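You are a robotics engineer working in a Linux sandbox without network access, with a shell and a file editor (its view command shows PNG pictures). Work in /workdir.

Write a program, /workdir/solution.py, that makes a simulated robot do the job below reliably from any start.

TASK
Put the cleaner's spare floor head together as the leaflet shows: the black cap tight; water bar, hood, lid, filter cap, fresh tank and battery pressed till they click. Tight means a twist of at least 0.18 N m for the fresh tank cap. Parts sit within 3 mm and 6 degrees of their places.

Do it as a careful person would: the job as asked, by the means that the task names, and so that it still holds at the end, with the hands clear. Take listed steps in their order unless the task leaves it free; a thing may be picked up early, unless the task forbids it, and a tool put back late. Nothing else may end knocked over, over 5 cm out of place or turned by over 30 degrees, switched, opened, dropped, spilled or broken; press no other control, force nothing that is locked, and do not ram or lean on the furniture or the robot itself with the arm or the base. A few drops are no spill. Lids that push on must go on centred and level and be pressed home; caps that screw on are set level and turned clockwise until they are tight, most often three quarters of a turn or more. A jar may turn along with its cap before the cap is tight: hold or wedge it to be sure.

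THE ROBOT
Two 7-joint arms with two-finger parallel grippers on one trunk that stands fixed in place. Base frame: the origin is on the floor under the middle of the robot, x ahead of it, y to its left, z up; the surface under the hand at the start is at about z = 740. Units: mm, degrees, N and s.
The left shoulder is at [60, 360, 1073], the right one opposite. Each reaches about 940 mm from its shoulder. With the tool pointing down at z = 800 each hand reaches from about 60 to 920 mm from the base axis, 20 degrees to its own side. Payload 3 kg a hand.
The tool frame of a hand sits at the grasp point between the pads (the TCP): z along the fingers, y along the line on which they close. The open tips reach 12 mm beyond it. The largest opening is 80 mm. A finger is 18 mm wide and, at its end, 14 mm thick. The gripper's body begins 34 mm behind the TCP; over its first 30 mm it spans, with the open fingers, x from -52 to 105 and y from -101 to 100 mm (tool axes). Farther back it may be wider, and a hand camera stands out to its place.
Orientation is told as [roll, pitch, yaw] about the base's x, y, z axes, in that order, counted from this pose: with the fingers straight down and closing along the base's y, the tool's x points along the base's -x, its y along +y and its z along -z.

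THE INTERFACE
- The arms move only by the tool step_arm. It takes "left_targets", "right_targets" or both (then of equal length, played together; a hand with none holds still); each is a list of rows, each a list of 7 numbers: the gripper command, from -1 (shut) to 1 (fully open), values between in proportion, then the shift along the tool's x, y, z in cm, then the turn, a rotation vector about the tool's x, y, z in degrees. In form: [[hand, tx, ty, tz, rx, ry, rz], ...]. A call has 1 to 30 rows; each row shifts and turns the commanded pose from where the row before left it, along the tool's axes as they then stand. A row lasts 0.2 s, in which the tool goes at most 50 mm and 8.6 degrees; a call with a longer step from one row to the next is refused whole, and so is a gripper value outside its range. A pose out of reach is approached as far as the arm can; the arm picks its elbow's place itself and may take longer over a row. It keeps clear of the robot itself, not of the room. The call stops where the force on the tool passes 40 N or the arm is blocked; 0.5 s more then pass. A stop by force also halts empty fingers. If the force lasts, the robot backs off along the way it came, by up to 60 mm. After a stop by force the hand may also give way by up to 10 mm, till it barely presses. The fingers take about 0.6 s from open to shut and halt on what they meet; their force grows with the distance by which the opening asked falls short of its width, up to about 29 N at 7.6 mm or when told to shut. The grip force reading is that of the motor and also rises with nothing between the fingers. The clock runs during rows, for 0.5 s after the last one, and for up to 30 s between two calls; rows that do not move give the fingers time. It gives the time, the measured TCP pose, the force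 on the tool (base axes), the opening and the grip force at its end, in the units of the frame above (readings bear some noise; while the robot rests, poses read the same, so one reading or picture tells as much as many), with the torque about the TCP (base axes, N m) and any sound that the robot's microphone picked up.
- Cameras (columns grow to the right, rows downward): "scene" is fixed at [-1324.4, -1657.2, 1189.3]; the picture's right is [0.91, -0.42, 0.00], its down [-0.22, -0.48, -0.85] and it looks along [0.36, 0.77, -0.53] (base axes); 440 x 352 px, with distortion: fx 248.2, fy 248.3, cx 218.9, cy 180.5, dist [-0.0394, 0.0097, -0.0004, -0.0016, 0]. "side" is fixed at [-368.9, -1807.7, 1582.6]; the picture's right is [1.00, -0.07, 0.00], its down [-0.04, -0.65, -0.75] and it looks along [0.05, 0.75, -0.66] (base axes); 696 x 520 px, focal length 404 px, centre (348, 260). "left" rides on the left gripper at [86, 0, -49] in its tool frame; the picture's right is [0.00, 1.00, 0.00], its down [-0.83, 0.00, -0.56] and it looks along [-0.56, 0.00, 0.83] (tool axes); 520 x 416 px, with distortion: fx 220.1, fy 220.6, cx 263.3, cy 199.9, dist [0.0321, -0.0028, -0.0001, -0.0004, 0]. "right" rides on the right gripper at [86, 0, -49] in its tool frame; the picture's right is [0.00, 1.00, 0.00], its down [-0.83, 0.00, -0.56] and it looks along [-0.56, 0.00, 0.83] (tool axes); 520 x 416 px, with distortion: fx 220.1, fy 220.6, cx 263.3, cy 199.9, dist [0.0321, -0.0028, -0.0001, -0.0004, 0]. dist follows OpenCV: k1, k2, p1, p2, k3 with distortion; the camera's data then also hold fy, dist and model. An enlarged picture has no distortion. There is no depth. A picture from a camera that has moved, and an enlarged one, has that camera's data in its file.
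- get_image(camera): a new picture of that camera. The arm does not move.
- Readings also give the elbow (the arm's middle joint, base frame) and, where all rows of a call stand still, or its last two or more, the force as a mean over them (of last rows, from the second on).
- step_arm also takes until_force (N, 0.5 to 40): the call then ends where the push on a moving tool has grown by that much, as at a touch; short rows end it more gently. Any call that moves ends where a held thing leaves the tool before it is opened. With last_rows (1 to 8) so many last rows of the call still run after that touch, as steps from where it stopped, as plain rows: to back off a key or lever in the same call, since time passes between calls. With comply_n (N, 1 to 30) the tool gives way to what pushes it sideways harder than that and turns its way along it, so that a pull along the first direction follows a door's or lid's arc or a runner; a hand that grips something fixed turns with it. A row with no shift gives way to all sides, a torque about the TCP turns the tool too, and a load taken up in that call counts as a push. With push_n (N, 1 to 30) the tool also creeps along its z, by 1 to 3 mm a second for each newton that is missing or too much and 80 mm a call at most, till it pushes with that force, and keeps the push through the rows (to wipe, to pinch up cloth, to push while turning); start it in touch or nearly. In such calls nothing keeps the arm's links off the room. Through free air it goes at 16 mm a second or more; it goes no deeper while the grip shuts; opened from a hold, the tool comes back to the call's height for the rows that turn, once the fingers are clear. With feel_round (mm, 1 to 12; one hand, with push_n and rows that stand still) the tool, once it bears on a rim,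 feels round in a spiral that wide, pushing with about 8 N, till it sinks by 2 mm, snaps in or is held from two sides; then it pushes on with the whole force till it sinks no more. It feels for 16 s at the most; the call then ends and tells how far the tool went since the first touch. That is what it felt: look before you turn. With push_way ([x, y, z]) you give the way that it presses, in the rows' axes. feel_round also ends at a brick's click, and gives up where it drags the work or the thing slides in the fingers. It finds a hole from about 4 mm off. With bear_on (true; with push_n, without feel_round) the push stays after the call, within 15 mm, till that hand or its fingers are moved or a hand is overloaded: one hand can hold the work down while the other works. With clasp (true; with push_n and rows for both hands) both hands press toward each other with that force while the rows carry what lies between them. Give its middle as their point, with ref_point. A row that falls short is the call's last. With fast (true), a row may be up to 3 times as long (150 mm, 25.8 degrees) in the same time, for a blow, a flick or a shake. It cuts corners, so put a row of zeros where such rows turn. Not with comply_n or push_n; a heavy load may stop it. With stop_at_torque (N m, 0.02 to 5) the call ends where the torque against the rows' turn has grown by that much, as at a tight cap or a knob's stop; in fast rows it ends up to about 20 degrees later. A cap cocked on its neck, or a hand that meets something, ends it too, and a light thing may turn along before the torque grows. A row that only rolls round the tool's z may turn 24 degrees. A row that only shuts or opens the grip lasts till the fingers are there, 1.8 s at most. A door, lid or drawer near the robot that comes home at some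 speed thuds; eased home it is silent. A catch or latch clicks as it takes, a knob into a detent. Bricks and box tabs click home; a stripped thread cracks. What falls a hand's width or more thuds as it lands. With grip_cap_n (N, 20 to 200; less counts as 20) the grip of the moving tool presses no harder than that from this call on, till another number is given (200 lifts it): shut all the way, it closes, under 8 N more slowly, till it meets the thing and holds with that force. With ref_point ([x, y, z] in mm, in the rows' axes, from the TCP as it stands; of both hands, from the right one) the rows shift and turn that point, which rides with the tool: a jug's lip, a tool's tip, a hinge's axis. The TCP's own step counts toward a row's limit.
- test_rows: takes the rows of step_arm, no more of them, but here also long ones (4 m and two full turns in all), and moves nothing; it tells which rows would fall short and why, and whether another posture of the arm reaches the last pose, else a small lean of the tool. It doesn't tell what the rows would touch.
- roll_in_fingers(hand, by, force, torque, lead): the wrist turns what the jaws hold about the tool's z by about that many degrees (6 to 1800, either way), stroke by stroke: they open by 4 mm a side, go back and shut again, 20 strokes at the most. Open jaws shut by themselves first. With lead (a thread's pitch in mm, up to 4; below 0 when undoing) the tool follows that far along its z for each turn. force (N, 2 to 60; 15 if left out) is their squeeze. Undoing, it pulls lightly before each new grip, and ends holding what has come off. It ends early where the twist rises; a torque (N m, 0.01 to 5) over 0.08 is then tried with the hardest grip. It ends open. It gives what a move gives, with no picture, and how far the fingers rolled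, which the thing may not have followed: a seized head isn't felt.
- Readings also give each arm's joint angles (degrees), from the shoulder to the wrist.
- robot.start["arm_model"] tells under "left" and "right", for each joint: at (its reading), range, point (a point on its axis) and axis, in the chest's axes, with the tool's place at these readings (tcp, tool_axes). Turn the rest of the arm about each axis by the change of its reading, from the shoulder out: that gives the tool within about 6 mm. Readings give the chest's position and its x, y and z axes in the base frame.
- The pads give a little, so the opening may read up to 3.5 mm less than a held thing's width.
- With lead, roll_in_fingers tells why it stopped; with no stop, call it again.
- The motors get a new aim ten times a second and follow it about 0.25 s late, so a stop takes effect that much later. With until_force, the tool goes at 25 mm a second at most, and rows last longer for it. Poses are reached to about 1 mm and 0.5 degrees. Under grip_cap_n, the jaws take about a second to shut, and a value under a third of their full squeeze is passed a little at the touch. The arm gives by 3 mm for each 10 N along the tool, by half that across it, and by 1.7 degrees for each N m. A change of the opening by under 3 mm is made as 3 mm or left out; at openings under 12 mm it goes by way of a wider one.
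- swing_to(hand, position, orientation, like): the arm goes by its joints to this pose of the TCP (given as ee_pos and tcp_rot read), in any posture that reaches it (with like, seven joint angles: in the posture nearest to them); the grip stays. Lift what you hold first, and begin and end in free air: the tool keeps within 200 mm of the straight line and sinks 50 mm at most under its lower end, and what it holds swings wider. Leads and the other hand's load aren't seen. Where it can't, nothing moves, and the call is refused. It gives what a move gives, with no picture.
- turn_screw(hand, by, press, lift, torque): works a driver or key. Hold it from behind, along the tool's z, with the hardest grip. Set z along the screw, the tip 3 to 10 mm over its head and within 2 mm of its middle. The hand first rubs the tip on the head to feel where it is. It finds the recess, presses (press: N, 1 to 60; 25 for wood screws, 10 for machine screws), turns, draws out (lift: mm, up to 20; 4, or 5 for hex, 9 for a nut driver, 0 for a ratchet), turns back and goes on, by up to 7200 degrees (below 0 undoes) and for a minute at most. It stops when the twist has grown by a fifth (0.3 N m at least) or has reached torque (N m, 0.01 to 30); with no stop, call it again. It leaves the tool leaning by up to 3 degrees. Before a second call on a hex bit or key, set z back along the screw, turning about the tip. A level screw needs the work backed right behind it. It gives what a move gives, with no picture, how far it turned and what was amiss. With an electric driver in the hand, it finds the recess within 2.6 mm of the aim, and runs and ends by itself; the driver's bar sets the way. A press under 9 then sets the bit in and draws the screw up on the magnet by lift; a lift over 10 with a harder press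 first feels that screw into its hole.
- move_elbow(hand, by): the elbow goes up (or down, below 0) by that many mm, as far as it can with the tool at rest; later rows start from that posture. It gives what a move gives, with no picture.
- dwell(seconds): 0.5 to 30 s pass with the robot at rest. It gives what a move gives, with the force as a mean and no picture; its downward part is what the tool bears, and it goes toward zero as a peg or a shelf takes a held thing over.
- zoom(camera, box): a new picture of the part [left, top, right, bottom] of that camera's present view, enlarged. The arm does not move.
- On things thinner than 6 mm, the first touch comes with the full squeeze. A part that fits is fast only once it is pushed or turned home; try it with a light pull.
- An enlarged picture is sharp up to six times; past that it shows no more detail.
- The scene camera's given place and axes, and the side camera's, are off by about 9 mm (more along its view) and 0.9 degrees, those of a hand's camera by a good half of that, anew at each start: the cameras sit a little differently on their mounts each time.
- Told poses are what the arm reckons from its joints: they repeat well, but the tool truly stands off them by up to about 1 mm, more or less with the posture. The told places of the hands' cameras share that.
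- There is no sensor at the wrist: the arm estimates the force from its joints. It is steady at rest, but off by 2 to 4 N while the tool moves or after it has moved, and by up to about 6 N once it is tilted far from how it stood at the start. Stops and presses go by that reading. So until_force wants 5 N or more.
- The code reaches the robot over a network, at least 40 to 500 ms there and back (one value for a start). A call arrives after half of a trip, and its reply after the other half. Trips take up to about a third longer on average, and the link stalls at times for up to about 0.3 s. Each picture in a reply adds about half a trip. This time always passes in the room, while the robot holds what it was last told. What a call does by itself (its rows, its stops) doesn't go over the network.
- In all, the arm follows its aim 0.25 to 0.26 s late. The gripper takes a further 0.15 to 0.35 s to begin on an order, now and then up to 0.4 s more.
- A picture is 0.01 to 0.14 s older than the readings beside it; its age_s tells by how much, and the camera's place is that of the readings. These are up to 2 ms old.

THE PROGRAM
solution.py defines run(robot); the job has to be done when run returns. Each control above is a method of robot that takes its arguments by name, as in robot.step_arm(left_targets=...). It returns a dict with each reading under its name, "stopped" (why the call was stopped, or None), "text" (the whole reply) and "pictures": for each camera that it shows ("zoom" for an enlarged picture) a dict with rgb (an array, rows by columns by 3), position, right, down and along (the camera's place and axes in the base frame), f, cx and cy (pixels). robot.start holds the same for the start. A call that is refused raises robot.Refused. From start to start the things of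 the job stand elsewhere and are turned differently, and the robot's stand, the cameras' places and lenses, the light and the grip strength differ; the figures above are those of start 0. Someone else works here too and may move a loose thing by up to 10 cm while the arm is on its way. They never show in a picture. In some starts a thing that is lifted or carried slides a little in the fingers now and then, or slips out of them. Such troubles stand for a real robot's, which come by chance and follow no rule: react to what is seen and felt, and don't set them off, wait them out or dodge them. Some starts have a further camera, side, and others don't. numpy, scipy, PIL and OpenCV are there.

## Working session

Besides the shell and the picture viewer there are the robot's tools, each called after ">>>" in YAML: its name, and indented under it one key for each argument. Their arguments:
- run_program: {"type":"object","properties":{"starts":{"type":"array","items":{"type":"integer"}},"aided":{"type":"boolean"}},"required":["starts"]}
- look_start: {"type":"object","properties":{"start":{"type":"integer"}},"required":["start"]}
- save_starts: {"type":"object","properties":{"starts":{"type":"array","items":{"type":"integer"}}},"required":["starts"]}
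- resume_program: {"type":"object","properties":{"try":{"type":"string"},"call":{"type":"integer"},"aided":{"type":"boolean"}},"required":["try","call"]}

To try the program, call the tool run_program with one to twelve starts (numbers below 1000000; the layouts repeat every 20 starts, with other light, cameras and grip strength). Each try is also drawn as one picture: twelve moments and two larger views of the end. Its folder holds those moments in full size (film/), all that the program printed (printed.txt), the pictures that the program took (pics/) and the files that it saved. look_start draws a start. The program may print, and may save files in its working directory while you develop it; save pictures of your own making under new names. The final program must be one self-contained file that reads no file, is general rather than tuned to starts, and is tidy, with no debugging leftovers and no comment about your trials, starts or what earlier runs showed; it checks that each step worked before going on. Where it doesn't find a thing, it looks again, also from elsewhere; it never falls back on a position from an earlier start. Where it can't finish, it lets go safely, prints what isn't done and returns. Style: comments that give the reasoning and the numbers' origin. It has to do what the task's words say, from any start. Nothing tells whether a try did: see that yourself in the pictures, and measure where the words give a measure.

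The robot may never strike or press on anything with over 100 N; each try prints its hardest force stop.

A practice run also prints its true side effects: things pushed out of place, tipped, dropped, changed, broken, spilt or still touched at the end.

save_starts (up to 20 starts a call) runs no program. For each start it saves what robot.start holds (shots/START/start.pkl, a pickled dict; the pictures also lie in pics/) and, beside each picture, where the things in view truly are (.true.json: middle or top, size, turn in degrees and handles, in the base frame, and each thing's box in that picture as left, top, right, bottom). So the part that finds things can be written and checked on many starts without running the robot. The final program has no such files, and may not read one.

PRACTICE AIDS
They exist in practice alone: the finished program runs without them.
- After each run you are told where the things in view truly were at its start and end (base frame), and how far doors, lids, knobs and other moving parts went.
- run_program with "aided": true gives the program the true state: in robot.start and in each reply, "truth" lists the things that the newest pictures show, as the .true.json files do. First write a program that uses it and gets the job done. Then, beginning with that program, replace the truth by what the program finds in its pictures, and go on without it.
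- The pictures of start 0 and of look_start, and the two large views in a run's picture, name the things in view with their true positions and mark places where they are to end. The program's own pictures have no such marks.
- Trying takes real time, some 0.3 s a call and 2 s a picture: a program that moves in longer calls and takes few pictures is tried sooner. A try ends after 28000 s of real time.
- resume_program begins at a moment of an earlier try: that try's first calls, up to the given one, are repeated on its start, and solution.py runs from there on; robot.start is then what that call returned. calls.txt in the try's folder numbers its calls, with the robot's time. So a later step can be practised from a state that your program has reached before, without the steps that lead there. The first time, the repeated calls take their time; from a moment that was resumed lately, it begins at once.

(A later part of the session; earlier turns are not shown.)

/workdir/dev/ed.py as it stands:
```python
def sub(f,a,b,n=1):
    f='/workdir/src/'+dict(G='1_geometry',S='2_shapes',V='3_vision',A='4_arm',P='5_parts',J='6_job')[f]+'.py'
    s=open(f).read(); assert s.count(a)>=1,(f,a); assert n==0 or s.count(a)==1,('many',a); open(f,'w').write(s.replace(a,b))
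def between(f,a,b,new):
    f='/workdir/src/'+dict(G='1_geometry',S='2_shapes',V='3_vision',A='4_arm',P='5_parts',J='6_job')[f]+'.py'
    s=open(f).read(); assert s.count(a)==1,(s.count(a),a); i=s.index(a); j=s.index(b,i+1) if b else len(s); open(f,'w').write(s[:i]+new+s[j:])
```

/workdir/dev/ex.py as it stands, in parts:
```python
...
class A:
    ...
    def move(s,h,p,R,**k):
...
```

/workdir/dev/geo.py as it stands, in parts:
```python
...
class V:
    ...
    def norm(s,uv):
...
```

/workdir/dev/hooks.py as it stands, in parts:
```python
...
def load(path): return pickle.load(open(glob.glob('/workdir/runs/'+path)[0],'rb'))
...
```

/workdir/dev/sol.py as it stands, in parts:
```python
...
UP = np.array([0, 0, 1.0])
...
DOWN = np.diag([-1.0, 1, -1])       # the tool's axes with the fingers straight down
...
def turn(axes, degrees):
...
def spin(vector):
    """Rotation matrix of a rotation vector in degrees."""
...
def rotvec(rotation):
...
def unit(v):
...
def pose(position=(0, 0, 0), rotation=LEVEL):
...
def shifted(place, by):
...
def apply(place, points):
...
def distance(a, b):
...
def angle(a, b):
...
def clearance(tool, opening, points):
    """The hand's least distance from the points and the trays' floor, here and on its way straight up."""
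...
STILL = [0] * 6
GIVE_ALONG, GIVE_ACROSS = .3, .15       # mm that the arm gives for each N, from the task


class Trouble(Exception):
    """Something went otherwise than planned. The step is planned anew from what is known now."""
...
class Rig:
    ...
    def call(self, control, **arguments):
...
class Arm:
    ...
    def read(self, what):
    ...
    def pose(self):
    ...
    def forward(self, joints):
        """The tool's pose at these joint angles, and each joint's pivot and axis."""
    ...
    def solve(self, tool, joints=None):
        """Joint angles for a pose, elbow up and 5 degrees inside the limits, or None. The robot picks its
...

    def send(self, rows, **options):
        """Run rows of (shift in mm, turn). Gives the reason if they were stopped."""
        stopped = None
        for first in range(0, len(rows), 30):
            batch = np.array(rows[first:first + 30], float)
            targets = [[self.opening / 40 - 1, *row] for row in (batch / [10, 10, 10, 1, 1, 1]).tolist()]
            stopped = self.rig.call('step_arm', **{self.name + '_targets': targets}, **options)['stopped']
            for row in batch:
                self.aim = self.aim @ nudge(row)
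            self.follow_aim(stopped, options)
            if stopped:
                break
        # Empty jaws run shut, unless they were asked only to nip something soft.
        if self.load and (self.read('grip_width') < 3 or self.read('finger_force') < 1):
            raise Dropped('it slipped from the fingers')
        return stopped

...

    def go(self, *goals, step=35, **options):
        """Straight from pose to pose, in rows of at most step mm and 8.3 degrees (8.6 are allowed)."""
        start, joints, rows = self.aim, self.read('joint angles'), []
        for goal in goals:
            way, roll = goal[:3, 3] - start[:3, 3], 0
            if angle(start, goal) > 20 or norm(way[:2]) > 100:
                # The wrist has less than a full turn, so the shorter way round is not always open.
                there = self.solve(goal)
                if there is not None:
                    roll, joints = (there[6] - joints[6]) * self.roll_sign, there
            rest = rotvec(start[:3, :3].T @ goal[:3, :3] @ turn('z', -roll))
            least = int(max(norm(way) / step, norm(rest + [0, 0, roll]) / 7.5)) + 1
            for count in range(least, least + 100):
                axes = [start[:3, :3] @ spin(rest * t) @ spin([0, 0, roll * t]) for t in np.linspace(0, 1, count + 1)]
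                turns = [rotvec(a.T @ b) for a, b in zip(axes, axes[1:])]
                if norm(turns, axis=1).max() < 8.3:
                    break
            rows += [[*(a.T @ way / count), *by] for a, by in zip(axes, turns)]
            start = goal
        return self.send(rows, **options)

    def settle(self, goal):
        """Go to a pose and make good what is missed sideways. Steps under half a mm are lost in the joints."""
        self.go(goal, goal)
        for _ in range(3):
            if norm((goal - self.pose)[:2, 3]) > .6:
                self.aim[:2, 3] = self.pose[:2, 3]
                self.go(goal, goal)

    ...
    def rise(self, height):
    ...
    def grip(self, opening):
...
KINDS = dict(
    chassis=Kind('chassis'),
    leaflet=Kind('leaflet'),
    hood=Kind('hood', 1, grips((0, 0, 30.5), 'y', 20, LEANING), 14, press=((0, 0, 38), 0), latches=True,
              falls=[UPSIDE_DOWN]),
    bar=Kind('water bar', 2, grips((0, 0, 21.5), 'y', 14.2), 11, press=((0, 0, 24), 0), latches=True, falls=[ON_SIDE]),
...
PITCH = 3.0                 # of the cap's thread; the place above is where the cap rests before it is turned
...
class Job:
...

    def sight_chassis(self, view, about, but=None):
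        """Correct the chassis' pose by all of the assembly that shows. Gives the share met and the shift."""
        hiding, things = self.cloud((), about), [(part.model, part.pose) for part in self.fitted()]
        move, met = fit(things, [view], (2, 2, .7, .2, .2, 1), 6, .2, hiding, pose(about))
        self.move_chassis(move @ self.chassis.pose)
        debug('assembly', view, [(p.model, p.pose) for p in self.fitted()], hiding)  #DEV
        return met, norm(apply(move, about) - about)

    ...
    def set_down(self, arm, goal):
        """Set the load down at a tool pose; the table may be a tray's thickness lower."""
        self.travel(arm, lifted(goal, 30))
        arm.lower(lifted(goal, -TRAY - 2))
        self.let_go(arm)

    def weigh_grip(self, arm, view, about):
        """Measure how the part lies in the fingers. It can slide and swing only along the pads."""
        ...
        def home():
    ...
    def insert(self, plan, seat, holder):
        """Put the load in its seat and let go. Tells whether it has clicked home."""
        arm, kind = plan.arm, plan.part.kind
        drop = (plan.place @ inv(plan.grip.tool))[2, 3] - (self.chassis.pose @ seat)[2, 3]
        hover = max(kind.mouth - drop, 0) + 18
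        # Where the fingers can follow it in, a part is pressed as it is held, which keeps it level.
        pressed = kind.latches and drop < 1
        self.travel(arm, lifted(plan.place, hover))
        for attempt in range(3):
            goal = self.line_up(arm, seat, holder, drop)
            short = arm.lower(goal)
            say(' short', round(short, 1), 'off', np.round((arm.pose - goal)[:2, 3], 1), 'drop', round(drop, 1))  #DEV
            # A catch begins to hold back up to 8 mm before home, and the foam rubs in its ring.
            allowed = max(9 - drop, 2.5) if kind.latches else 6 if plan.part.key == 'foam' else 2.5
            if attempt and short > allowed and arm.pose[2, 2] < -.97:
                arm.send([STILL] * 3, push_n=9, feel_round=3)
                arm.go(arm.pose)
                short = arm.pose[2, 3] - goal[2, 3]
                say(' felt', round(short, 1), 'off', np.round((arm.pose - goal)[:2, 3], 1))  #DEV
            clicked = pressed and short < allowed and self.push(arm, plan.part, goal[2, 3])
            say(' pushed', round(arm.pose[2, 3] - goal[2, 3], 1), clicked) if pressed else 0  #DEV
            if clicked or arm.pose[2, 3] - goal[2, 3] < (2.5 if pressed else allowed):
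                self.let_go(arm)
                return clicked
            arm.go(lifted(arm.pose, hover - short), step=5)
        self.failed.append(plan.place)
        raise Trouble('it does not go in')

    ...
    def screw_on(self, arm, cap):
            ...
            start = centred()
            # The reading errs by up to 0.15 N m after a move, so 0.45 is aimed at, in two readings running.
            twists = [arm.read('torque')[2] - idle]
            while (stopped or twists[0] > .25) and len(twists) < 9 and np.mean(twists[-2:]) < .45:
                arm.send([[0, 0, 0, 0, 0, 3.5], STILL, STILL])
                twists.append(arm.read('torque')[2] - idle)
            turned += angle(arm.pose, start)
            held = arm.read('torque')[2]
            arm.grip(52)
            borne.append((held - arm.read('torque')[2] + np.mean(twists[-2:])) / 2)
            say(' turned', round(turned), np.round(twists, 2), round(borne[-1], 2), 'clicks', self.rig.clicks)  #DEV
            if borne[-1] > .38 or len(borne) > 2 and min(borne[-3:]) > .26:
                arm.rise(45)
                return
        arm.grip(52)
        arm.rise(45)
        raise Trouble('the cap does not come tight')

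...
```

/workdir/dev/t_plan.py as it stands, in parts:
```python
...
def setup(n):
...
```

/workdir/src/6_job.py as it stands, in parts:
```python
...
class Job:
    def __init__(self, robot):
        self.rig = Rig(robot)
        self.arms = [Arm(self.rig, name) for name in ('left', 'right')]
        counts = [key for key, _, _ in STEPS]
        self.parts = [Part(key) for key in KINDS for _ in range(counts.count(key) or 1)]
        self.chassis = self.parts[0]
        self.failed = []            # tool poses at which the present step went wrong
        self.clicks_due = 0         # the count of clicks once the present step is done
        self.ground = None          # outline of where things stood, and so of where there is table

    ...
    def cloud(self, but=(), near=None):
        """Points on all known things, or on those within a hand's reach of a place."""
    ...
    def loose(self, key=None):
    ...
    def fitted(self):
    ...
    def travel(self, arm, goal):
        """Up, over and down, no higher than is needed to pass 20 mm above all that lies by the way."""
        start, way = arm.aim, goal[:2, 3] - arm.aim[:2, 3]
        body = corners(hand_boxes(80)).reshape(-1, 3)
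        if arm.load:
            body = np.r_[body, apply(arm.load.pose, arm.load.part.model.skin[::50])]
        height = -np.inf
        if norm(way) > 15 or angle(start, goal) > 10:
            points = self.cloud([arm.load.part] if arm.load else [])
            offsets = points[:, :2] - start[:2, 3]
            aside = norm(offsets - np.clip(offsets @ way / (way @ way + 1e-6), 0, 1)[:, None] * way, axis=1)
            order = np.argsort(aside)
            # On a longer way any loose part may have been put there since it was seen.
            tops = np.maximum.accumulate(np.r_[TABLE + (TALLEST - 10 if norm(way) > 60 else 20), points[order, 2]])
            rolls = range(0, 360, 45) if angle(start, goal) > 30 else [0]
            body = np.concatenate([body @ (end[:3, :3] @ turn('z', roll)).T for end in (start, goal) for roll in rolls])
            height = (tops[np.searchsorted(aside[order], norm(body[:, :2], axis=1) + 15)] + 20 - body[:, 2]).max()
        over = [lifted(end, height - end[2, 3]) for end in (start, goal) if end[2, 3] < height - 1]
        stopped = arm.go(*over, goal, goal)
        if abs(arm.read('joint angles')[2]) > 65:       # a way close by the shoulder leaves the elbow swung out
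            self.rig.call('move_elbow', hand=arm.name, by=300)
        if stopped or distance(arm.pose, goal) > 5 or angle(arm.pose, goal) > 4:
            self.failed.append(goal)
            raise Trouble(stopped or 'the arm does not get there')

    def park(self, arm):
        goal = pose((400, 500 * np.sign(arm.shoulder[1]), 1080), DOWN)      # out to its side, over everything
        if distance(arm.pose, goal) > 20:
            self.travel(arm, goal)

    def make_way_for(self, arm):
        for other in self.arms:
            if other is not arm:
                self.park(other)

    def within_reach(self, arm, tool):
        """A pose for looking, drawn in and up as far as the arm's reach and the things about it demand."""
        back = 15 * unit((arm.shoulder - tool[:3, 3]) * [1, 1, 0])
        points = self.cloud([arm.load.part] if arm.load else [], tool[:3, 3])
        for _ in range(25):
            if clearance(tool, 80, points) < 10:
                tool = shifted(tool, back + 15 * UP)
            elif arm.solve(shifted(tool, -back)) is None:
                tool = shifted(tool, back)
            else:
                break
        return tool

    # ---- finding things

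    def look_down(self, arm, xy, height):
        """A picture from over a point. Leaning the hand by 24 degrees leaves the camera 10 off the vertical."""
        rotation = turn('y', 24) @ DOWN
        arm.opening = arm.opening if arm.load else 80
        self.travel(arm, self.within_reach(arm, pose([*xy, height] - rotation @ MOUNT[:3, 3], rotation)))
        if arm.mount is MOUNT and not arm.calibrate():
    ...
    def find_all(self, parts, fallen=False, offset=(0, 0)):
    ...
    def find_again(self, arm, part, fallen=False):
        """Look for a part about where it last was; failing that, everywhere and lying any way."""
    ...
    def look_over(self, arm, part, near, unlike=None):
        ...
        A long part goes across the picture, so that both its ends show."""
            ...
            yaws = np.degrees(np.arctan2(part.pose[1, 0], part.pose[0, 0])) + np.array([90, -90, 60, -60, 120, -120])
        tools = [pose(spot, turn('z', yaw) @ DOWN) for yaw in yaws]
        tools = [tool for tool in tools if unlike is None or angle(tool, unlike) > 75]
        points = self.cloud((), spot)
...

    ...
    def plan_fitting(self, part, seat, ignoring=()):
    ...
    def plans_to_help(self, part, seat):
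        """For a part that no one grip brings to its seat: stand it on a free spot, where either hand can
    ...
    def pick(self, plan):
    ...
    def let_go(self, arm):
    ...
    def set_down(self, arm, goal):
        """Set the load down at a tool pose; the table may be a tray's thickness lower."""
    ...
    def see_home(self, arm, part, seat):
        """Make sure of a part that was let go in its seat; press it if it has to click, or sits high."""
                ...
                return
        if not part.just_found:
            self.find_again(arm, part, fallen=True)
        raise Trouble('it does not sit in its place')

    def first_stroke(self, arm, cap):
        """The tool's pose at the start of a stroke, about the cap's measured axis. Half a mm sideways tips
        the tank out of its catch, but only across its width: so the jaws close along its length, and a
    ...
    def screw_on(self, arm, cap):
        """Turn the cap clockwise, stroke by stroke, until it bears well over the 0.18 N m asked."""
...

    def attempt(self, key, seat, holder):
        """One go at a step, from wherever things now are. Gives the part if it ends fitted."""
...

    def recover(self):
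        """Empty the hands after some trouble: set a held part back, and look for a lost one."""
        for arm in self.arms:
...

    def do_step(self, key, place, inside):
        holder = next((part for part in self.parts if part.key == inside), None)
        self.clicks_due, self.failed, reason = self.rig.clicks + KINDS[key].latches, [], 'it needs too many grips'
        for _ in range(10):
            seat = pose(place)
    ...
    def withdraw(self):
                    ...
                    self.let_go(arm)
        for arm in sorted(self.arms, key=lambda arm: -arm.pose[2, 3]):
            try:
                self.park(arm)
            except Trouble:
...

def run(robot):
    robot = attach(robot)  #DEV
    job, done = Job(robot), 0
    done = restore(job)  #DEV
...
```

```bash
cd /workdir; cat dev/hooks.py; cat dev/summ.py; ls; ls tries 2>/dev/null | tail; nproc
```

```text
"""practice hooks, put before the program in the practice build only"""
import sys,pickle,time,glob; sys.path.insert(0,'/workdir/dev')
import numpy as np,cv2
np.set_printoptions(suppress=True,precision=2,linewidth=220)
from rec import Rec
G={}; S=dict(rb=None,n=0,t0=time.time(),resume=None)
def attach(robot):
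    S['rb']=Rec(robot,0); return S['rb']
def say(*a): print(*a,file=S['rb'].file if S['rb'] else sys.stdout,flush=True); (S['rb'] and str(a[0]).startswith(('TROUBLE','ALL DONE')) and print(*a))
def show(T): return np.round(np.r_[T[:3,3],G['rotvec'](T[:3,:3])],1)
def draw(v,items,hiding=None):
    im=(255*(v.rgb[:,:,::-1]/255.)**.6).astype(np.uint8).copy(); cover=None if hiding is None else v.cover(hiding)
    for m,T in items:
        i=v.visible_edges(m,T,cover)
        for u in np.round(v.project(G['apply'](T,m.edge[i]))).astype(int): im[u[1],max(u[0]-1,0):u[0]+1]=(0,0,255)
    return im
def debug(tag,v,items,hiding=None):
    rb=S['rb']
    if not rb: return
    im=draw(v,items,hiding); cv2.putText(im,f"{S['n']} #{rb.n} {tag}",(3,14),0,.5,(255,255,255),1); cv2.imwrite(f"ov_{S['n']:03d}.jpg",im); S['n']+=1
    for r in rb.log:
        if r['pic']['rgb'] is v.rgb: r.setdefault('fits',[]).append((tag,v.pose,v.cast,[(next((k for k in G['MODELS'] if G['MODELS'][k] is m),'?'),T) for m,T in items]))
def keep(J,done):
    rb=S['rb']
    pickle.dump(dict(now={k:v for k,v in J.rig.now.items() if k!='pictures'},pictures={k:p for k,p in rb.start['pictures'].items() if k in('left','right')},parts=[{k:v for k,v in vars(p).items() if k not in('kind','model')} for p in J.parts],arms=[(a.mount,a.cast,a.opening,a.aim) for a in J.arms],n=rb.n,done=done,ground=J.ground,clicks=J.rig.clicks),open(f'state_{done}.pkl','wb'))
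    print(f"[step {done} at call {rb.n}, {time.time()-S['t0']:.0f} s]",file=rb.file)
def load(path): return pickle.load(open(glob.glob('/workdir/runs/'+path)[0],'rb'))
def put(J,D):
    for p,d in zip(J.parts,D['parts']): vars(p).update(d)
    for a,x in zip(J.arms,D['arms']): a.mount,a.cast,a.opening,a.aim=x
    J.ground=D['ground']; J.rig.clicks=D['clicks']
def resume(path):
    D=load(path); S['resume']=D
def restore(J):
    D=S['resume']
    if not D: return 0
    put(J,D); return D['done'] or -1
_attach=attach
def attach(robot):
    rb=_attach(robot); D=S['resume']
    if D: rb.start={**D['now'],**rb.start,'pictures':D['pictures']}; rb.start.pop('heard',None); rb.state.update(D['now']); rb.n=D['n']
    return rb
"""short summary of dev runs: python3 dev/summ.py 025"""
import sys,glob,re
for d in sorted(glob.glob('/workdir/runs/'+sys.argv[1]+'*')):
    try: L=open(d+'/moves.txt').read().split('\n')
    except OSError: print(d,'no log'); continue
    out=[]; key=''; low={}
    for l in L:
        w=l.split()
        if not w: continue
        if l.startswith('   #'):
            if 'pop' in l or 'thud' in l or 'crack' in l: out.append(f'{key}:{w[0]}'+l[l.index('heard'):][6:30].strip())
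            if 'left the tool' in l and key!='foam': out.append(f'{key}:{w[0]}LEFT')
            if 'move ' in l[:22]: out.append(f'{key}:elbow')
            continue
        if len(w)>2 and w[2]=='cost': key=w[0]
        if w[0] in('TROUBLE','GAVE','ALL'): out.append('<'+l[:70]+'>')
        elif w[0] in('felt','again','chassis'): out.append(f'{key}:{l.strip()[:28]}')
        elif w[0]=='short' and float(w[1])>2.5: out.append(f'{key}:short{w[1]}')
        elif w[0] in('pushed','pressed') and w[-1]=='False': out.append(f'{key}:{l.strip()}')
        elif w[0]=='gap' and float(w[1])<3.5: out.append(f'{key}:{l.strip()}')
        elif w[0]=='turned': tw=l
        elif w[0] in('seen','held','seat','check','holder'):
            m=re.match(r' \w+ \[([^\]]*)\] ([\d.]+)',l); v=[float(x) for x in m[1].split()]; met=float(m[2])
            if met<.42: out.append(f'{key}:{w[0]}{met}')
            n=sum(x*x for x in v[:3])**.5
            if w[0]=='check' and n>2.4 or w[0]=='held' and (n>2.5 or abs(v[4])>4): out.append(f'{key}:{w[0]}{v}')
    print(d.split('/')[-1],*out,[l for l in L if l.startswith(' turned')][-1:],sep=' | ')
build.py
dev
pics
runs
shots
solution.py
src
start0
2
```

```bash
cd /workdir; cat dev/t_plan.py | head -40; python3 - <<'E'
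import pickle,numpy as np
np.set_printoptions(suppress=True,precision=2,linewidth=200)
S=pickle.load(open('shots/100/start.pkl','rb'))
m=S['arm_model']['left']
for k,v in m.items(): print(k,np.array(v))
print(S['chest position'])
E
```

```text
import sys; sys.path.insert(0,'/workdir/dev')
from t_new import *
F={**pickle.load(open('/workdir/dev/found_107.pkl','rb')),**pickle.load(open('/workdir/dev/found_119.pkl','rb'))}
def setup(n):
    J=job_for(n)
    for p,T in zip(J.parts,F[n]): p.pose=T
    J.ground=np.array([p.middle for p in J.loose()+[J.chassis]]); V=views_of(n); J.survey=lambda offset=0:V
    return J
def tilt(T): return round(np.degrees(np.arccos(min(1,-T[2,2]))))
if __name__=='__main__':
  for n in eval(sys.argv[1]):
    J=setup(n); out=[]; t=time.time()
    for key,place,inside in STEPS:
        seat=pose(place)
        for k in range(4):
            P=[x for x in (J.plan_fitting(p,seat) for p in J.loose(key)) if x]
            if P: break
            t1=time.time(); pl=next((pl for p in J.loose(key) for pl in J.plans_to_help(p,seat) if pl),None)
            if not pl: break
            pl.part.pose=lifted(pl.place@inv(pl.grip.tool),-3)
            out.append(f'HELP {key}: {pl.part.key} {pl.arm.name[0]}{pl.cost:.0f} w{pl.grip.width} tilts {tilt(pl.pick)},{tilt(pl.place)} to {pl.part.middle.round()} {time.time()-t1:.0f}s')
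        if not P: out.append('NOPLAN '+key); p=J.loose(key)[0]
        else:
            pl=min(P,key=lambda x:x.cost); p=pl.part
            if pl.cost>11 or tilt(pl.pick)+tilt(pl.place)>8: out.append(f'{key}:{pl.arm.name[0]}{pl.cost:.0f}({tilt(pl.pick)},{tilt(pl.place)})')
        p.seat=seat; p.pose=J.chassis.pose@seat
    print(n,f'{time.time()-t:.0f}s',*out,sep=' | ',flush=True)Traceback (most recent call last):
  File "<stdin>", line 3, in <module>
FileNotFoundError: [Errno 2] No such file or directory: 'shots/100/start.pkl'
```

```bash
cd /workdir; ls shots; cat dev/t_new.py | head -30; python3 - <<'E'
import sys; sys.path.insert(0,'/workdir/dev')
from t_plan import *
J=setup(100); a=J.arms[0]
print(a.home,a.limits.T); print(a.pivots); print(a.axes); print(a.home_tool)
for r in (300,330,345,400,600,800):
    T=pose((60+r,360,860),DOWN); q=a.solve(T); print(r,q, None if q is None else (a.forward(q)[1][[1,3,5,6]]-a.shoulder))
E
```

```text
0
1
10
11
12
13
14
15
16
17
18
19
2
3
4
5
6
7
8
9
import sys,time,pickle,glob; sys.path.insert(0,'/workdir/dev')
from sol import *
import hooks
SEG,DD=pickle.load(open('/workdir/dev/cal_finger.pkl','rb')); GT=pickle.load(open('/workdir/dev/gt.pkl','rb'))
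class FakeRobot: pass
def job_for(n):
    r=FakeRobot(); r.start=pickle.load(open(f'/workdir/shots/{n%20}/start.pkl','rb')); return Job(r)
def views_of(n):
    V=[]
    for r in pickle.load(open(glob.glob(f'/workdir/runs/00[89]_start{n}')[0]+'/recs.pkl','rb')):
        if r['tag'][0]=='s':
            tool=pose(r['pos'],turn('xyz',r['rot'])@DOWN); v=View(r['pic'],tool@MOUNT@DD[n,r['hand']])
            for b in hand_boxes(80)[:9]+[-1,1]: v.blank(apply(tool,np.clip(corners(b),[-99,-75,-45],[99,75,99])))
            v.cast=v.colour_cast(); V.append(v)
    return V
if __name__=='__main__':
  OUT={}
  for n in eval(sys.argv[1]):
    J=job_for(n); V=views_of(n); J.survey=lambda offset=0:V; t=time.time(); hooks.S['rb']=None
    import io,contextlib
    with contextlib.redirect_stdout(io.StringIO()): J.begin()
    t1=time.time()-t; out=[]
    for p in J.parts:
        e=min([distance(G,p.pose) for g,G in GT[n] if g=={'filter_cap':'vent'}.get(p.key,p.key)]+[99])
        if (4<e and p.key!='leaflet') or p.score<.16: out.append(f'{p.key} e{e:.0f} s{p.score:.2f}')
    OUT[n]=[p.pose for p in J.parts]; t=time.time()
    for key,place,inside in STEPS:
        seat=pose(place); P=[x for x in (J.plan_fitting(p,seat) for p in J.loose(key)) if x]
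        if not P: out.append('NOPLAN '+key); p=J.loose(key)[0]
        else:
[ 12.02  -9.85   5.61 134.33   1.17  55.46  16.92] [[-164.  -99. -164.    6. -164.  -33. -209.]
 [ 164.   99.  164.  174.  164.  179.  119.]]
[[  60.   360.  1072.9]
 [  60.   360.  1072.9]
 [   7.2  371.3 1384.2]
 [  84.6  346.5 1398.3]
 [ 431.6  239.4 1248.6]
 [ 431.6  239.4 1248.6]
 [ 515.8  213.8 1141.6]]
[[ 0.    0.   -1.  ]
 [ 0.21  0.98  0.  ]
 [ 0.17 -0.04 -0.99]
 [ 0.3   0.95  0.02]
 [-0.79  0.24  0.57]
 [ 0.29  0.96 -0.  ]
 [-0.    0.    1.  ]]
[[  -1.    -0.     0.   515.8]
 [  -0.     1.    -0.   213.8]
 [  -0.    -0.    -1.  1041.6]
 [   0.     0.     0.     1. ]]
300 None None
330 [ -4.91  -9.29   5.65 168.81   2.61  20.46  -1.78] [[  -0.      0.      0.  ]
 [  30.61   -5.54  325.12]
 [ 242.08   -2.72   -5.88]
 [ 330.01   -0.01 -112.9 ]]
345 [ -5.19  -7.04   5.71 166.17   1.97  20.84  -1.36] [[   0.      0.      0.  ]
 [  43.36   -4.32  323.69]
 [ 257.06   -2.07   -5.88]
 [ 345.02   -0.01 -112.9 ]]
400 [ -5.78   0.59   5.74 156.37  -0.08  23.03   0.03] [[   0.      0.      0.  ]
 [  85.75    0.37  315.15]
 [ 311.97    0.19   -5.96]
 [ 399.96    0.06 -112.98]]
600 [ -5.44  26.     5.52 116.51  -3.96  37.63   2.65] [[   0.      0.      0.  ]
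 [ 212.18   12.23  248.  ]
 [ 511.87    4.06   -5.79]
 [ 599.79   -0.04 -112.77]]
800 [-2.28 66.81  5.2  43.44 -5.09 69.86  1.52] [[   0.      0.      0.  ]
 [ 322.89    5.35   48.86]
 [ 711.83    2.35   -5.93]
 [ 799.85   -0.02 -112.9 ]]
```

```bash
cd /workdir; cat > dev/e.py <<'E'
from ed import *
sub('A','''GIVE_ALONG, GIVE_ACROSS = .3, .15       # mm that the arm gives for each N, from the task
''','''GIVE_ALONG, GIVE_ACROSS = .3, .15       # mm that the arm gives for each N, from the task
FOLDED = 255                            # from shoulder to wrist, with the elbow 7 degrees short of its limit
''')
sub('A','''    def send(self, rows, **options):''','''    def span(self, tool):
        """How far the wrist is from the shoulder when the tool is at a pose."""
        wrist, shoulder = apply(inv(self.home_tool), self.pivots[5]), apply(inv(tool), self.shoulder)
        return np.hypot(norm(shoulder[:2]) - norm(wrist[:2]), shoulder[2] - wrist[2])

    def unfolded(self, tool, span=FOLDED):
        """The pose, moved outward if it is so near the shoulder that the arm would have to twist for it."""
        for _ in range(6):
            tool = shifted(tool, max(span - self.span(tool), 0) * unit((tool[:3, 3] - self.shoulder) * [1, 1, 0]))
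        return tool

    def send(self, rows, **options):''')
between('A','    def go(self, *goals','    def settle(','''    def route(self, *poses, step=35):
        """Poses along the way, at most step mm and 8.3 degrees apart (8.6 are allowed). The way is
        straight from pose to pose, but bends round the shoulder."""
        joints, route = self.read('joint angles'), [poses[0]]
        for start, goal in zip(poses, poses[1:]):
            way, roll = goal[:3, 3] - start[:3, 3], 0
            if angle(start, goal) > 20 or norm(way[:2]) > 100:
                # The wrist has less than a full turn, so the shorter way round is not always open.
                there = self.solve(goal)
                if there is not None:
                    roll, joints = (there[6] - joints[6]) * self.roll_sign, there
            rest = rotvec(start[:3, :3].T @ goal[:3, :3] @ turn('z', -roll))
            least = int(max(norm(way) / step, norm(rest + [0, 0, roll]) / 7.5)) + 1
            for count in range(least, least + 100):
                leg = [pose(start[:3, 3] + t * way, start[:3, :3] @ spin(rest * t) @ spin([0, 0, roll * t]))
                       for t in np.linspace(0, 1, count + 1)]
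                if norm(way[:2]) > 50:
                    leg = [self.unfolded(tool, min(FOLDED, self.span(start), self.span(goal))) for tool in leg]
                if all(angle(a, b) < 8.3 and distance(a, b) <= step for a, b in zip(leg, leg[1:])):
                    break
            route += leg[1:]
        return route

    def go(self, *goals, step=35, **options):
        route = self.route(self.aim, *goals, step=step)
        moves = [inv(a) @ b for a, b in zip(route, route[1:])]
        return self.send([[*move[:3, 3], *rotvec(move[:3, :3])] for move in moves], **options)

    @property
    def askew(self):
        """Its elbow has swung so far out that the arm would soon run into a joint's limit."""
        return abs(self.read('joint angles')[2]) > 60

    def swing_to(self, goal):
        """Go to a pose in free air by the joints, to end with the elbow up."""
        orientation = Rotation.from_matrix(goal[:3, :3] @ DOWN).as_euler('xyz', degrees=True)
        self.rig.call('swing_to', hand=self.name, position=goal[:3, 3].tolist(), orientation=orientation.tolist(),
                      like=self.solve(goal).tolist())
        self.aim = self.pose

''')
between('J','''            points = self.cloud([arm.load.part] if arm.load else [])
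            offsets''','''            order = np.argsort''','''            points = self.cloud([arm.load.part] if arm.load else [])
            aside = cKDTree([tool[:2, 3] for tool in arm.route(start, goal, step=15)]).query(points[:, :2])[0]
''')
sub('J','''        if abs(arm.read('joint angles')[2]) > 65:       # a way close by the shoulder leaves the elbow swung out
            self.rig.call('move_elbow', hand=arm.name, by=300)
''','')
between('J','    def park(self','    def make_way_for','''    def park(self, arm):
        """Take an arm out to its side, over everything. There it is safe to set its posture right."""
        goal = pose((400, 500 * np.sign(arm.shoulder[1]), 1080), DOWN)
        try:
            if distance(arm.pose, goal) > 20:
                self.travel(arm, goal)
        except Trouble:
            arm.rise(goal[2, 3] - arm.aim[2, 3])
        if arm.askew or distance(arm.pose, goal) > 20:
            arm.swing_to(goal)

''')
between('J','    def within_reach','    # ---- finding things','''    def within_reach(self, arm, tool):
        """A pose for looking, shifted as far as the arm's reach and the things about it demand."""
        back = 15 * unit((arm.shoulder - tool[:3, 3]) * [1, 1, 0])
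        points = self.cloud([arm.load.part] if arm.load else [], tool[:3, 3])
        for _ in range(25):
            tool = arm.unfolded(tool)
            if clearance(tool, 80, points) < 10:
                tool = shifted(tool, back + 15 * UP)
            elif arm.span(tool) > 2 * FOLDED and arm.solve(shifted(tool, -back)) is None:
                tool = shifted(tool, back)
            else:
                break
        return tool

''')
sub('J','''        tools = [pose(spot, turn('z', yaw) @ DOWN) for yaw in yaws]
''','''        tools = [arm.unfolded(pose(spot, turn('z', yaw) @ DOWN)) for yaw in yaws]
''')
# a part that lies in its seat is only proved again
sub('J','''        self.clicks_due = 0 ''','''        self.laid = None            # the part that has been let go in its seat and is still to be proved
        self.clicks_due = 0 ''')
between('J','    def attempt(self','    def recover(','''    def bring(self, key, seat, holder):
        """Take a part of this kind a move further, from wherever things now are. Gives the arm that
        has laid it in its seat, if it came so far."""
        for part in self.loose(key):
            if part.pose is None:
                self.find_all([part], True, (30, -50))
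        parts = [part for part in self.loose(key) if part.pose is not None]
        # A part that has already been brought to the chassis comes first.
        there = [part for part in parts if norm(part.middle - apply(self.chassis.pose, seat[:3, 3])) < 80]
        plans = [plan for plan in (self.plan_fitting(part, seat) for part in there or parts) if plan]
        if not plans:
            plan = next((plan for part in there or parts for plan in self.plans_to_help(part, seat) if plan), None)
            if not plan:
                self.find_all(self.loose(), True, (-40, 50))
                raise Trouble('no grip is found for it')
            self.pick(plan)
            self.set_down(plan.arm, plan.place)
            return
        plan = min(plans, key=lambda plan: plan.cost)
        self.pick(plan)
        try:
            self.insert(plan, seat, holder)
        except Dropped:
            if norm((plan.arm.pose @ plan.arm.load.pose - self.chassis.pose @ seat)[:2, 3]) > 10:
                raise
            self.let_go(plan.arm)       # it fell straight into its seat, or onto it
        self.laid = plan.arm, plan.part

    def attempt(self, key, seat, holder):
        """One go at a step. Gives the part if it ends fitted."""
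        if not self.laid:
            self.bring(key, seat, holder)
        if not self.laid:
            return None
        arm, part = self.laid
        if not (part.kind.latches and self.rig.clicks >= self.clicks_due):
            self.see_home(arm, part, seat)
        if key == 'cap':
            self.screw_on(arm, part)
            seat[2, 3] -= 2 * PITCH
        return part

''')
sub('J','''"""Take a part of this kind a move further, from wherever things now are. Gives the arm that
        has laid it in its seat, if it came so far."""''','''"""Take a part of this kind to its seat or a move nearer to that, from wherever things now are."""''')
sub('J','''        self.laid = None            # the part that has been let go in its seat and is still to be proved''','''        self.laid = None            # the arm that has let go of a part in its seat, and that part''')
sub('J','''        if not part.just_found:
            self.find_again(arm, part, fallen=True)
        raise Trouble('it does not sit''','''        self.laid = None
        if not part.just_found:
            self.find_again(arm, part, fallen=True)
        raise Trouble('it does not sit''')
sub('J','''self.clicks_due, self.failed, reason = self.rig.clicks + KINDS[key].latches, [], 'it needs too many grips'
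''','''self.clicks_due, self.failed, self.laid = self.rig.clicks + KINDS[key].latches, [], None
        reason = 'it needs too many grips'
''')
sub('J','''                    self.find_again(arm, part, fallen=True)

    def do_step''','''                    self.find_again(arm, part, fallen=True)
            if arm.askew:
                self.park(arm)

    def do_step''')
sub('J','''"""Empty the hands after some trouble: set a held part back, and look for a lost one."""''','''"""Make ready after some trouble: set a held part back, look for a lost one, straighten the arms."""''')
between('J','''        for arm in sorted(self.arms, key=lambda arm: -arm.pose[2, 3]):
            try:''','\n\ndef run(','''        for arm in sorted(self.arms, key=lambda arm: -arm.pose[2, 3]):
            self.park(arm)
''')
E
python3 dev/e.py; grep -n "insert(\|return clicked" src/6_job.py; python3 dev/summ.py 025; grep -h -A12 '^sieve' runs/025*/moves.txt | grep -v '^   #' | head -5; for d in runs/025*24 runs/025*25 runs/025*39; do grep -v '^   #' $d/moves.txt | awk '/^sieve/{f=1} /^battery/{f=0} f' | cut -c1-170 | grep -v turned; done
```

```text
478:    def insert(self, plan, seat, holder):
501:                return clicked
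630:            self.insert(plan, seat, holder)
025_start22 | wheel:check[-0.6, 1.0, 2.1, -0.2, 0.3, 0.0] | roller:elbow | <TROUBLE roller the arm does not get there> | roller:elbow | <TROUBLE roller the arm does not get there> | roller:elbow | <TROUBLE roller the arm does not get there> | roller:elbow | <TROUBLE roller the arm does not get there> | roller:elbow | <TROUBLE roller the arm does not get there> | roller:elbow | <TROUBLE roller the arm does not get there> | roller:elbow | <TROUBLE roller the arm does not get there> | roller:elbow | <TROUBLE roller the arm does not get there> | roller:elbow | <TROUBLE roller the arm does not get there> | roller:elbow | <TROUBLE roller the arm does not get there> | <GAVE UP the arm does not get there> | roller:elbow | []
025_start24 | wheel:check[0.6, -1.5, 1.9, 0.3, -0.6, -0.4] | wheel:check[0.1, -1.0, 2.3, 0.4, -1.0, -0.3] | roller:elbow | roller:elbow | roller:elbow | comb:elbow | comb:elbow | comb:elbow | comb:elbow | comb:elbow | comb:elbow | comb:elbow | comb:elbow | hood:seat0.4 | float:check0.0 | sieve:elbow | sieve:short10.2 | sieve:short9.6 | sieve:felt -0.1 off [-0.3 -0.6] | cap:elbow | cap:elbow | cap:elbow | cap:#349pop | cap:elbow | cap:elbow | cap:elbow | battery:elbow | battery:elbow | battery:elbow | battery:elbow | <ALL DONE 886.8 clicks 6> | battery:elbow | [' turned 1097 [-0.26  0.11  0.07  0.45  0.65] 0.64 clicks 5']
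025_start25 | wheel:again wheel 0.36 [681.4 400. | <TROUBLE wheel the jaws did not close on it> | wheel:check[-0.5, -0.6, 2.4, -0.1, -0.3, -0.1] | roller:gap 2.5 2.6 | bar:short8.6 | basket:seat0.41 | float:seat0.35 | lid:seat0.39 | foam:check[0.4, -0.2, 2.9, 0.4, -0.2, -0.1] | cap:short4.7 | <ALL DONE 810.1 clicks 6> | [' turned 1108 [-0.49  0.34  0.32  0.33  0.19  0.15  0.47  0.48] 0.5 clicks 5']
025_start31 | wheel:elbow | <TROUBLE wheel the arm does not get there> | wheel:elbow | wheel:elbow | wheel:elbow | wheel:elbow | wheel:elbow | wheel:elbow | wheel:elbow | wheel:elbow | wheel:elbow | <TROUBLE wheel no grip is found for it> | wheel:seen0.34 | wheel:again wheel 0.13 [524.6 268. | wheel:elbow | wheel:elbow | wheel:elbow | wheel:elbow | <TROUBLE wheel it is not where it was> | wheel:seen0.41 | wheel:again wheel 0.11 [358.7 247. | wheel:elbow | wheel:elbow | wheel:elbow | wheel:elbow | <TROUBLE wheel the jaws did not close on it> | wheel:seen0.25 | wheel:again wheel 0.13 [523.3 268. | wheel:elbow | wheel:elbow | wheel:elbow | wheel:elbow | wheel:elbow | <TROUBLE wheel it is not where it was> | wheel:seen0.24 | wheel:again wheel 0.13 [358.2 252. | wheel:elbow | wheel:elbow | wheel:elbow | wheel:elbow | <TROUBLE wheel it is not where it was> | wheel:elbow | wheel:elbow | wheel:elbow | wheel:elbow | wheel:elbow | wheel:elbow | <TROUBLE wheel the arm does not get there> | wheel:elbow | <TROUBLE wheel the arm does not get there> | wheel:elbow | wheel:elbow | wheel:elbow | wheel:elbow | wheel:elbow | wheel:elbow | <TROUBLE wheel the arm does not get there> | wheel:elbow | <TROUBLE wheel the arm does not get there> | <GAVE UP the arm does not get there> | []
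025_start33 | comb:elbow | sieve:elbow | <TROUBLE sieve the arm does not get there> | sieve:elbow | <TROUBLE sieve the arm does not get there> | sieve:elbow | <TROUBLE sieve the arm does not get there> | sieve:elbow | <TROUBLE sieve the arm does not get there> | sieve:elbow | <TROUBLE sieve the arm does not get there> | sieve:elbow | <TROUBLE sieve the arm does not get there> | sieve:elbow | <TROUBLE sieve the arm does not get there> | sieve:elbow | <TROUBLE sieve the arm does not get there> | sieve:elbow | <TROUBLE sieve the arm does not get there> | sieve:elbow | <TROUBLE sieve the arm does not get there> | <GAVE UP the arm does not get there> | sieve:elbow | []
025_start39 | roller:#59LEFT | <TROUBLE roller it slipped from the fingers> | roller:again roller 0.47 [481.  308 | bar:short7.7 | float:seat0.41 | sieve:short8.6 | sieve:short8.9 | sieve:felt 0.1 off [-0.3 -0.5] | <ALL DONE 858.7 clicks 6> | [' turned 1091 [-0.24  0.48  0.43] 0.45 clicks 5']
sieve right cost 5.3 pick [ 410.  -247.8  767.9    0.1   -0.2   29.7] place [474.1 185.6 863.3   0.1   0.4  57.1] room 10 3.7
 seen [ 0.6  1.7  0.2 -0.1 -0.1  0.3] 0.68 0.67 [0.76 0.86]
 held [ 1.1 -0.  -0.7 -0.1  0.7  0. ] 0.56 wide [ 1.1 -0.7  0.7] 0.56
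 seat [ 0.1  0.7 -0.1] 0.55
 holder [0.  0.  0.2] 0.72
sieve right cost 5.3 pick [ 410.  -247.8  767.9    0.1   -0.2   29.7] place [474.1 185.6 863.3   0.1   0.4  57.1] room 10 3.7
 seen [ 0.6  1.7  0.2 -0.1 -0.1  0.3] 0.68 0.67 [0.76 0.86]
 held [ 1.1 -0.  -0.7 -0.1  0.7  0. ] 0.56 wide [ 1.1 -0.7  0.7] 0.56
 seat [ 0.1  0.7 -0.1] 0.55
 holder [0.  0.  0.2] 0.72
 short 10.2 off [ 1.3 -0.2] drop 4.5
 held [ 0.3 -0.  -0.2  0.   0.1  0. ] 0.57 wide [ 0.3 -0.3  0.1] 0.57
 seat [-0.1 -0.2  0.3] 0.56
 holder [0.  0.  0.1] 0.74
 short 9.6 off [ 0.2 -0.2] drop 4.5
 felt -0.1 off [-0.3 -0.6]
 check [-0.2  0.1  0.5 -0.1 -0.3 -0.1] 0.67 0.6 free [-0.3  0.2  0.3 -0.  -0.3 -0.4] 0.67
[step 16 at call 335, 716 s]
cap left cost 3.0 pick [622.9 314.1 764.6   0.    0.  -14.9] place [474.  186.2 865.   -0.1   0.  -62.7] room 8.6 7.7
 seen [ 1.5  1.9  0.2 -0.5 -0.7 -0.3] 0.68 0.6 [0.37 0.74]
 held [ 0.2 -0.1 -1.3  0.4  2.4 -0. ] 0.57 wide [ 0.3 -1.4  2.4] 0.57
 seat [-0.2  0.1  0.5] 0.53
 holder [-0.1 -0.   0.2] 0.68
 short 0.0 off [-0.3 -0.2] drop 0.0
 check [ 0.2 -0.  -0.2  1.2 -1.4 -0.4] 0.63 0.61 free [ 0.1  0.  -0.   1.6 -1.5  0. ] 0.65
 check [ 0.2  0.1 -0.3  1.  -1.6  0. ] 0.51 0.51 free [ 0.2  0.2 -0.3  1.5 -2.   1.4] 0.53
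[step 17 at call 454, 1154 s]
sieve right cost 5.8 pick [ 478.3 -251.8  767.2   -0.1    0.2   59.8] place [533.2 189.9 863.4   0.1   0.2  99.4] room 10 3.7
 seen [ 1.2  0.8  0.2 -0.4  0.2  0. ] 0.66 0.64 [0.77 0.9 ]
 held [-0.  -0.1 -0.5  0.  -0.7 -0. ] 0.5 wide [ 0.4 -0.8 -0.4] 0.52
 seat [-0.1  0.1 -0. ] 0.45
 holder [ 0.1 -0.1  0.2] 0.61
 short 0.4 off [-0. -0.] drop 4.5
 check [ 0.4  0.1 -0.2 -0.2 -0.6 -0.1] 0.63 0.59 free [ 0.7  0.2  0.1 -0.1 -0.7 -0.5] 0.62
[step 16 at call 303, 644 s]
cap left cost 4.7 pick [709.1 216.1 760.7  -0.   -0.1 -45.4] place [532.6 190.1 864.7  -0.3  -0.3 -65.4] room 4.7 7.7
 seen [ 1.2  0.8 -0.1 -1.   0.1 -1.5] 0.71 0.6 [0.35 0.65]
 held [ 0.1 -0.2 -1.4  0.5  2.2 -0. ] 0.53 wide [ 0.3 -1.5  2.2] 0.52
 seat [-0.   0.7  0.4] 0.47
 holder [0.  0.  0.2] 0.61
 short 4.7 off [0.5 0.3] drop 0.0
 held [ 0.2 -0.  -0.1  0.3  1.6  0. ] 0.56 wide [ 0.2 -0.1  1.6] 0.55
 seat [-0.1  0.2  0.1] 0.46
 holder [-0.1  0.   0.1] 0.62
 short -0.1 off [-0.4  0.4] drop 0.0
 check [ 0.   0.1  0.2  1.3 -1.2 -0.5] 0.66 0.66 free [-0.1  0.1  0.5  1.6 -1.4 -0.9] 0.68
 check [ 0.   0.2 -0.6  1.6 -0.1 -0.7] 0.6 0.59 free [ 0.   0.3 -0.6  1.8 -0.  -1.5] 0.6
[step 17 at call 441, 1112 s]
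sieve right cost 6.3 pick [ 520.5 -319.8  767.5    0.1   -0.1   45. ] place [625.2 137.  864.4   0.    0.2  61.1] room 10 3.7
 seen [ 1.   0.6  0.4 -0.2  0.1  0.4] 0.67 0.66 [0.81 0.88]
 held [ 0.8  0.  -1.2  0.2  0.4 -0. ] 0.54 wide [ 1.2 -1.4  0.6] 0.55
 seat [-0.1  0.2 -0.2] 0.51
 holder [ 0.  -0.   0.2] 0.71
 short 8.6 off [-0.3 -0.3] drop 4.5
 held [ 0.5  0.  -0.3 -0.1 -0.5 -0. ] 0.56 wide [ 0.6 -0.4 -0.5] 0.55
 seat [-0.  -0.3  0.3] 0.51
 holder [ 0.  -0.   0.2] 0.71
 short 8.9 off [-0.3  0.1] drop 4.5
 felt 0.1 off [-0.3 -0.5]
 check [-0.2  0.1  0.5 -0.1 -0.5  0. ] 0.67 0.6 free [-0.4  0.1  0.3 -0.1 -0.4  0.1] 0.68
[step 16 at call 286, 686 s]
cap left cost 5.9 pick [832.6 316.1 762.1   0.    0.  -90. ] place [625.  136.8 865.9  -0.2  -0.2 -58.9] room 6.1 7.7
 seen [ 0.6  0.6 -0.1 -1.   0.4  0.2] 0.77 0.59 [0.46 0.52]
 held [-0.1 -0.1 -0.3  0.1  2.4  0. ] 0.54 wide [-0.1 -0.3  2.4] 0.54
 seat [-0.5 -0.1 -0.9] 0.57
 holder [-0.1 -0.   0.2] 0.69
 short 0.8 off [-0.3  0.7] drop 0.0
 check [-0.1 -0.1  0.5  1.  -1.2  0.1] 0.71 0.68 free [-0.2 -0.2  0.9  1.2 -1.6  0.1] 0.72
 check [-0.1  0.3  0.   1.2  0.4  1. ] 0.6 0.59 free [-0.   0.5  0.2  2.  -0.7  1.2] 0.6
[step 17 at call 389, 1126 s]
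```

```bash
cd /workdir; cat > dev/e.py <<'E'
from ed import *
sub('J','''"""Put the load in its seat and let go. Tells whether it has clicked home."""''','''"""Put the load in its seat and let go."""''')
sub('J','''                self.let_go(arm)
                return clicked
''','''                self.let_go(arm)
                return
''')
sub('J','''        arm.grip(52)
        arm.rise(45)
        raise Trouble('the cap does not come tight')''','''        arm.grip(52)
        arm.rise(45)
        self.laid = None        # it has not found the thread, so it is set on anew
        raise Trouble('the cap does not come tight')''')
sub('J','def sight_chassis(self, view, about, but=None):','def sight_chassis(self, view, about):')
E
python3 dev/e.py; python3 build.py dev -; cat dev/rec.py; python3 - <<'E'
import sys; sys.path.insert(0,'/workdir/dev')
from t_plan import *
J=setup(100); a=J.arms[0]
t=time.time()
R=a.route(pose((400,500,1080),DOWN),pose((330,100,860),turn('z',120)@DOWN)); print(time.time()-t,len(R))
for T in R: print(T[:3,3],round(a.span(T)),a.solve(T))
print(a.unfolded(pose((347,268,852),DOWN))[:3,3])
E
```

```text
"""recording wrapper round the robot, for practice only"""
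import pickle,time,sys
class Rec:
    def __init__(s,robot,verbose=True):
        s._r=robot; s.start=robot.start; s.Refused=robot.Refused; s.log=[]; s.tag=''; s.state={k:v for k,v in robot.start.items() if k not in('pictures','text')}; s.verbose=verbose; s.n=0; s.calls=0; s.limit=1100; s.t0=time.time(); s.file=open('moves.txt','w')
    def __getattr__(s,name):
        f=getattr(s._r,name)
        def call(**a):
            s.calls+=1
            if s.calls>s.limit or time.time()-s.t0>2700: raise SystemExit('practice cap')
            r=f(**a); s.n+=1
            s.state.update({k:v for k,v in r.items() if k not in('pictures','text')})
            if name in('get_image','zoom'):
                h=a['camera']; st=s.state
                s.log.append(dict(hand=h,tag=s.tag,pic=r['pictures']['zoom' if name=='zoom' else h],zoom=name=='zoom',box=a.get('box'),call=s.n,truth=r.get('truth'),
                   **({k:st[h+'_'+v] for k,v in dict(pos='ee_pos',rot='tcp_rot',w='grip_width',q='joint angles').items()} if h in('left','right') else {}),
                   both={g:(st[g+'_ee_pos'],st[g+'_tcp_rot']) for g in('left','right')}))
            elif name!='test_rows':
                h=a.get('hand') or ('left' if 'left_targets' in a else 'right')
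                extra=[l for l in r['text'].split('\n') if not l.startswith(('stopped','time_s','left_','right_','chest','left joints','right joints')) and l.strip()]
                opt={k:v for k,v in a.items() if 'targets' not in k and k!='hand'}
                s.out(bool(opt or extra or r['stopped']),f"   #{s.n} {r['time_s']:.0f}s {name[:4]} {h[0]} {r[h+'_ee_pos']} {r[h+'_tcp_rot']} F{r[h+'_force']} T{r[h+'_torque']} w{r[h+'_grip_width']} g{r[h+'_finger_force']}",opt or '',('STOP '+str(r['stopped'])[:90]) if r['stopped'] else '',*extra, ('q'+str([round(x) for x in r[h+'_joint angles']])) if s.verbose==3 else '')
            return r
        return call
    def out(s,loud,*a):
        print(*a,file=s.file,flush=True)
        if loud and s.verbose>1: print(*a)
    def save(s): pickle.dump(s.log,open('recs.pkl','wb'))
0.011995792388916016 34
[ 400.  500. 1080.] 352 [-28.2  -32.8    5.33 148.98   3.21  63.74 -25.14]
[ 397.88  487.88 1073.33] 343 [-26.48 -33.75   5.31 150.67   3.31  63.   -30.83]
[ 395.76  475.76 1066.67] 334 [-24.7  -34.64   5.3  152.31   3.4   62.25 -36.46]
[ 393.64  463.64 1060.  ] 326 [-22.85 -35.45   5.29 153.89   3.48  61.48 -42.02]
[ 391.52  451.52 1053.33] 317 [-20.95 -36.18   5.28 155.41   3.57  60.7  -47.52]
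[ 389.39  439.39 1046.67] 309 [-18.98 -36.82   5.26 156.86   3.64  59.88 -52.95]
[ 387.27  427.27 1040.  ] 302 [-16.95 -37.37   5.25 158.25   3.71  59.04 -58.32]
[ 385.15  415.15 1033.33] 294 [-14.87 -37.81   5.24 159.58   3.77  58.16 -63.63]
[ 383.03  403.03 1026.67] 287 [-12.74 -38.14   5.23 160.83   3.84  57.24 -68.88]
[ 380.91  390.91 1020.  ] 281 [-10.57 -38.35   5.23 162.01   3.9   56.27 -74.08]
[ 378.79  378.79 1013.33] 274 [ -8.35 -38.42   5.23 163.11   3.95  55.25 -79.23]
[ 376.67  366.67 1006.67] 269 [ -6.11 -38.36   5.23 164.13   4.    54.17 -84.34]
[ 374.55  354.55 1000.  ] 263 [ -3.83 -38.15   5.23 165.07   4.04  53.03 -89.41]
[372.42 342.42 993.33] 259 [ -1.53 -37.78   5.24 165.92   4.08  51.81 -94.45]
[371.11 330.23 986.67] 255 [  0.78 -37.06   5.25 166.54   4.1   50.46 -99.45]
[373.12 317.51 980.  ] 255 [   3.06  -35.36    5.27  166.54    4.05   48.77 -104.4 ]
[374.36 304.6  973.33] 255 [   5.35  -33.69    5.29  166.54    4.     47.1  -109.34]
[374.84 291.57 966.67] 255 [   7.62  -32.04    5.31  166.53    3.95   45.46 -114.28]
[374.57 278.52 960.  ] 255 [   9.89  -30.41    5.34  166.53    3.9    43.83 -119.22]
[373.56 265.52 953.33] 255 [  12.14  -28.81    5.36  166.53    3.83   42.23 -124.18]
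[371.86 252.66 946.67] 255 [  14.36  -27.21    5.38  166.53    3.77   40.63 -129.17]
[369.5  240.01 940.  ] 255 [  16.56  -25.64    5.4   166.53    3.7    39.06 -134.17]
[366.51 227.64 933.33] 255 [  18.71  -24.07    5.42  166.54    3.62   37.49 -139.21]
[362.96 215.62 926.67] 255 [  20.82  -22.52    5.44  166.54    3.54   35.94 -144.28]
[358.87 203.98 920.  ] 255 [  22.89  -20.98    5.46  166.54    3.45   34.39 -149.4 ]
[354.32 192.79 913.33] 255 [  24.9   -19.44    5.48  166.55    3.35   32.86 -154.56]
[349.35 182.08 906.67] 255 [  26.86  -17.91    5.51  166.55    3.24   31.32 -159.76]
[344.01 171.88 900.  ] 255 [  28.75  -16.39    5.53  166.56    3.13   29.8  -165.01]
[340.61 160.61 893.33] 258 [  30.55  -14.38    5.56  166.08    2.91   28.27 -170.26]
[338.48 148.48 886.67] 263 [  32.24  -12.07    5.61  165.23    2.6    26.81 -175.5 ]
[336.36 136.36 880.  ] 268 [  33.87   -9.74    5.65  164.29    2.25   25.42 -180.77]
[334.24 124.24 873.33] 274 [  35.42   -7.41    5.69  163.25    1.84   24.13 -186.07]
[332.12 112.12 866.67] 280 [  36.91   -5.08    5.72  162.13    1.37   22.93 -191.38]
[330. 100. 860.] 287 [  38.34   -2.77    5.74  160.92    0.85   21.84 -196.71]
[386.22 255.43 852.  ]
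```

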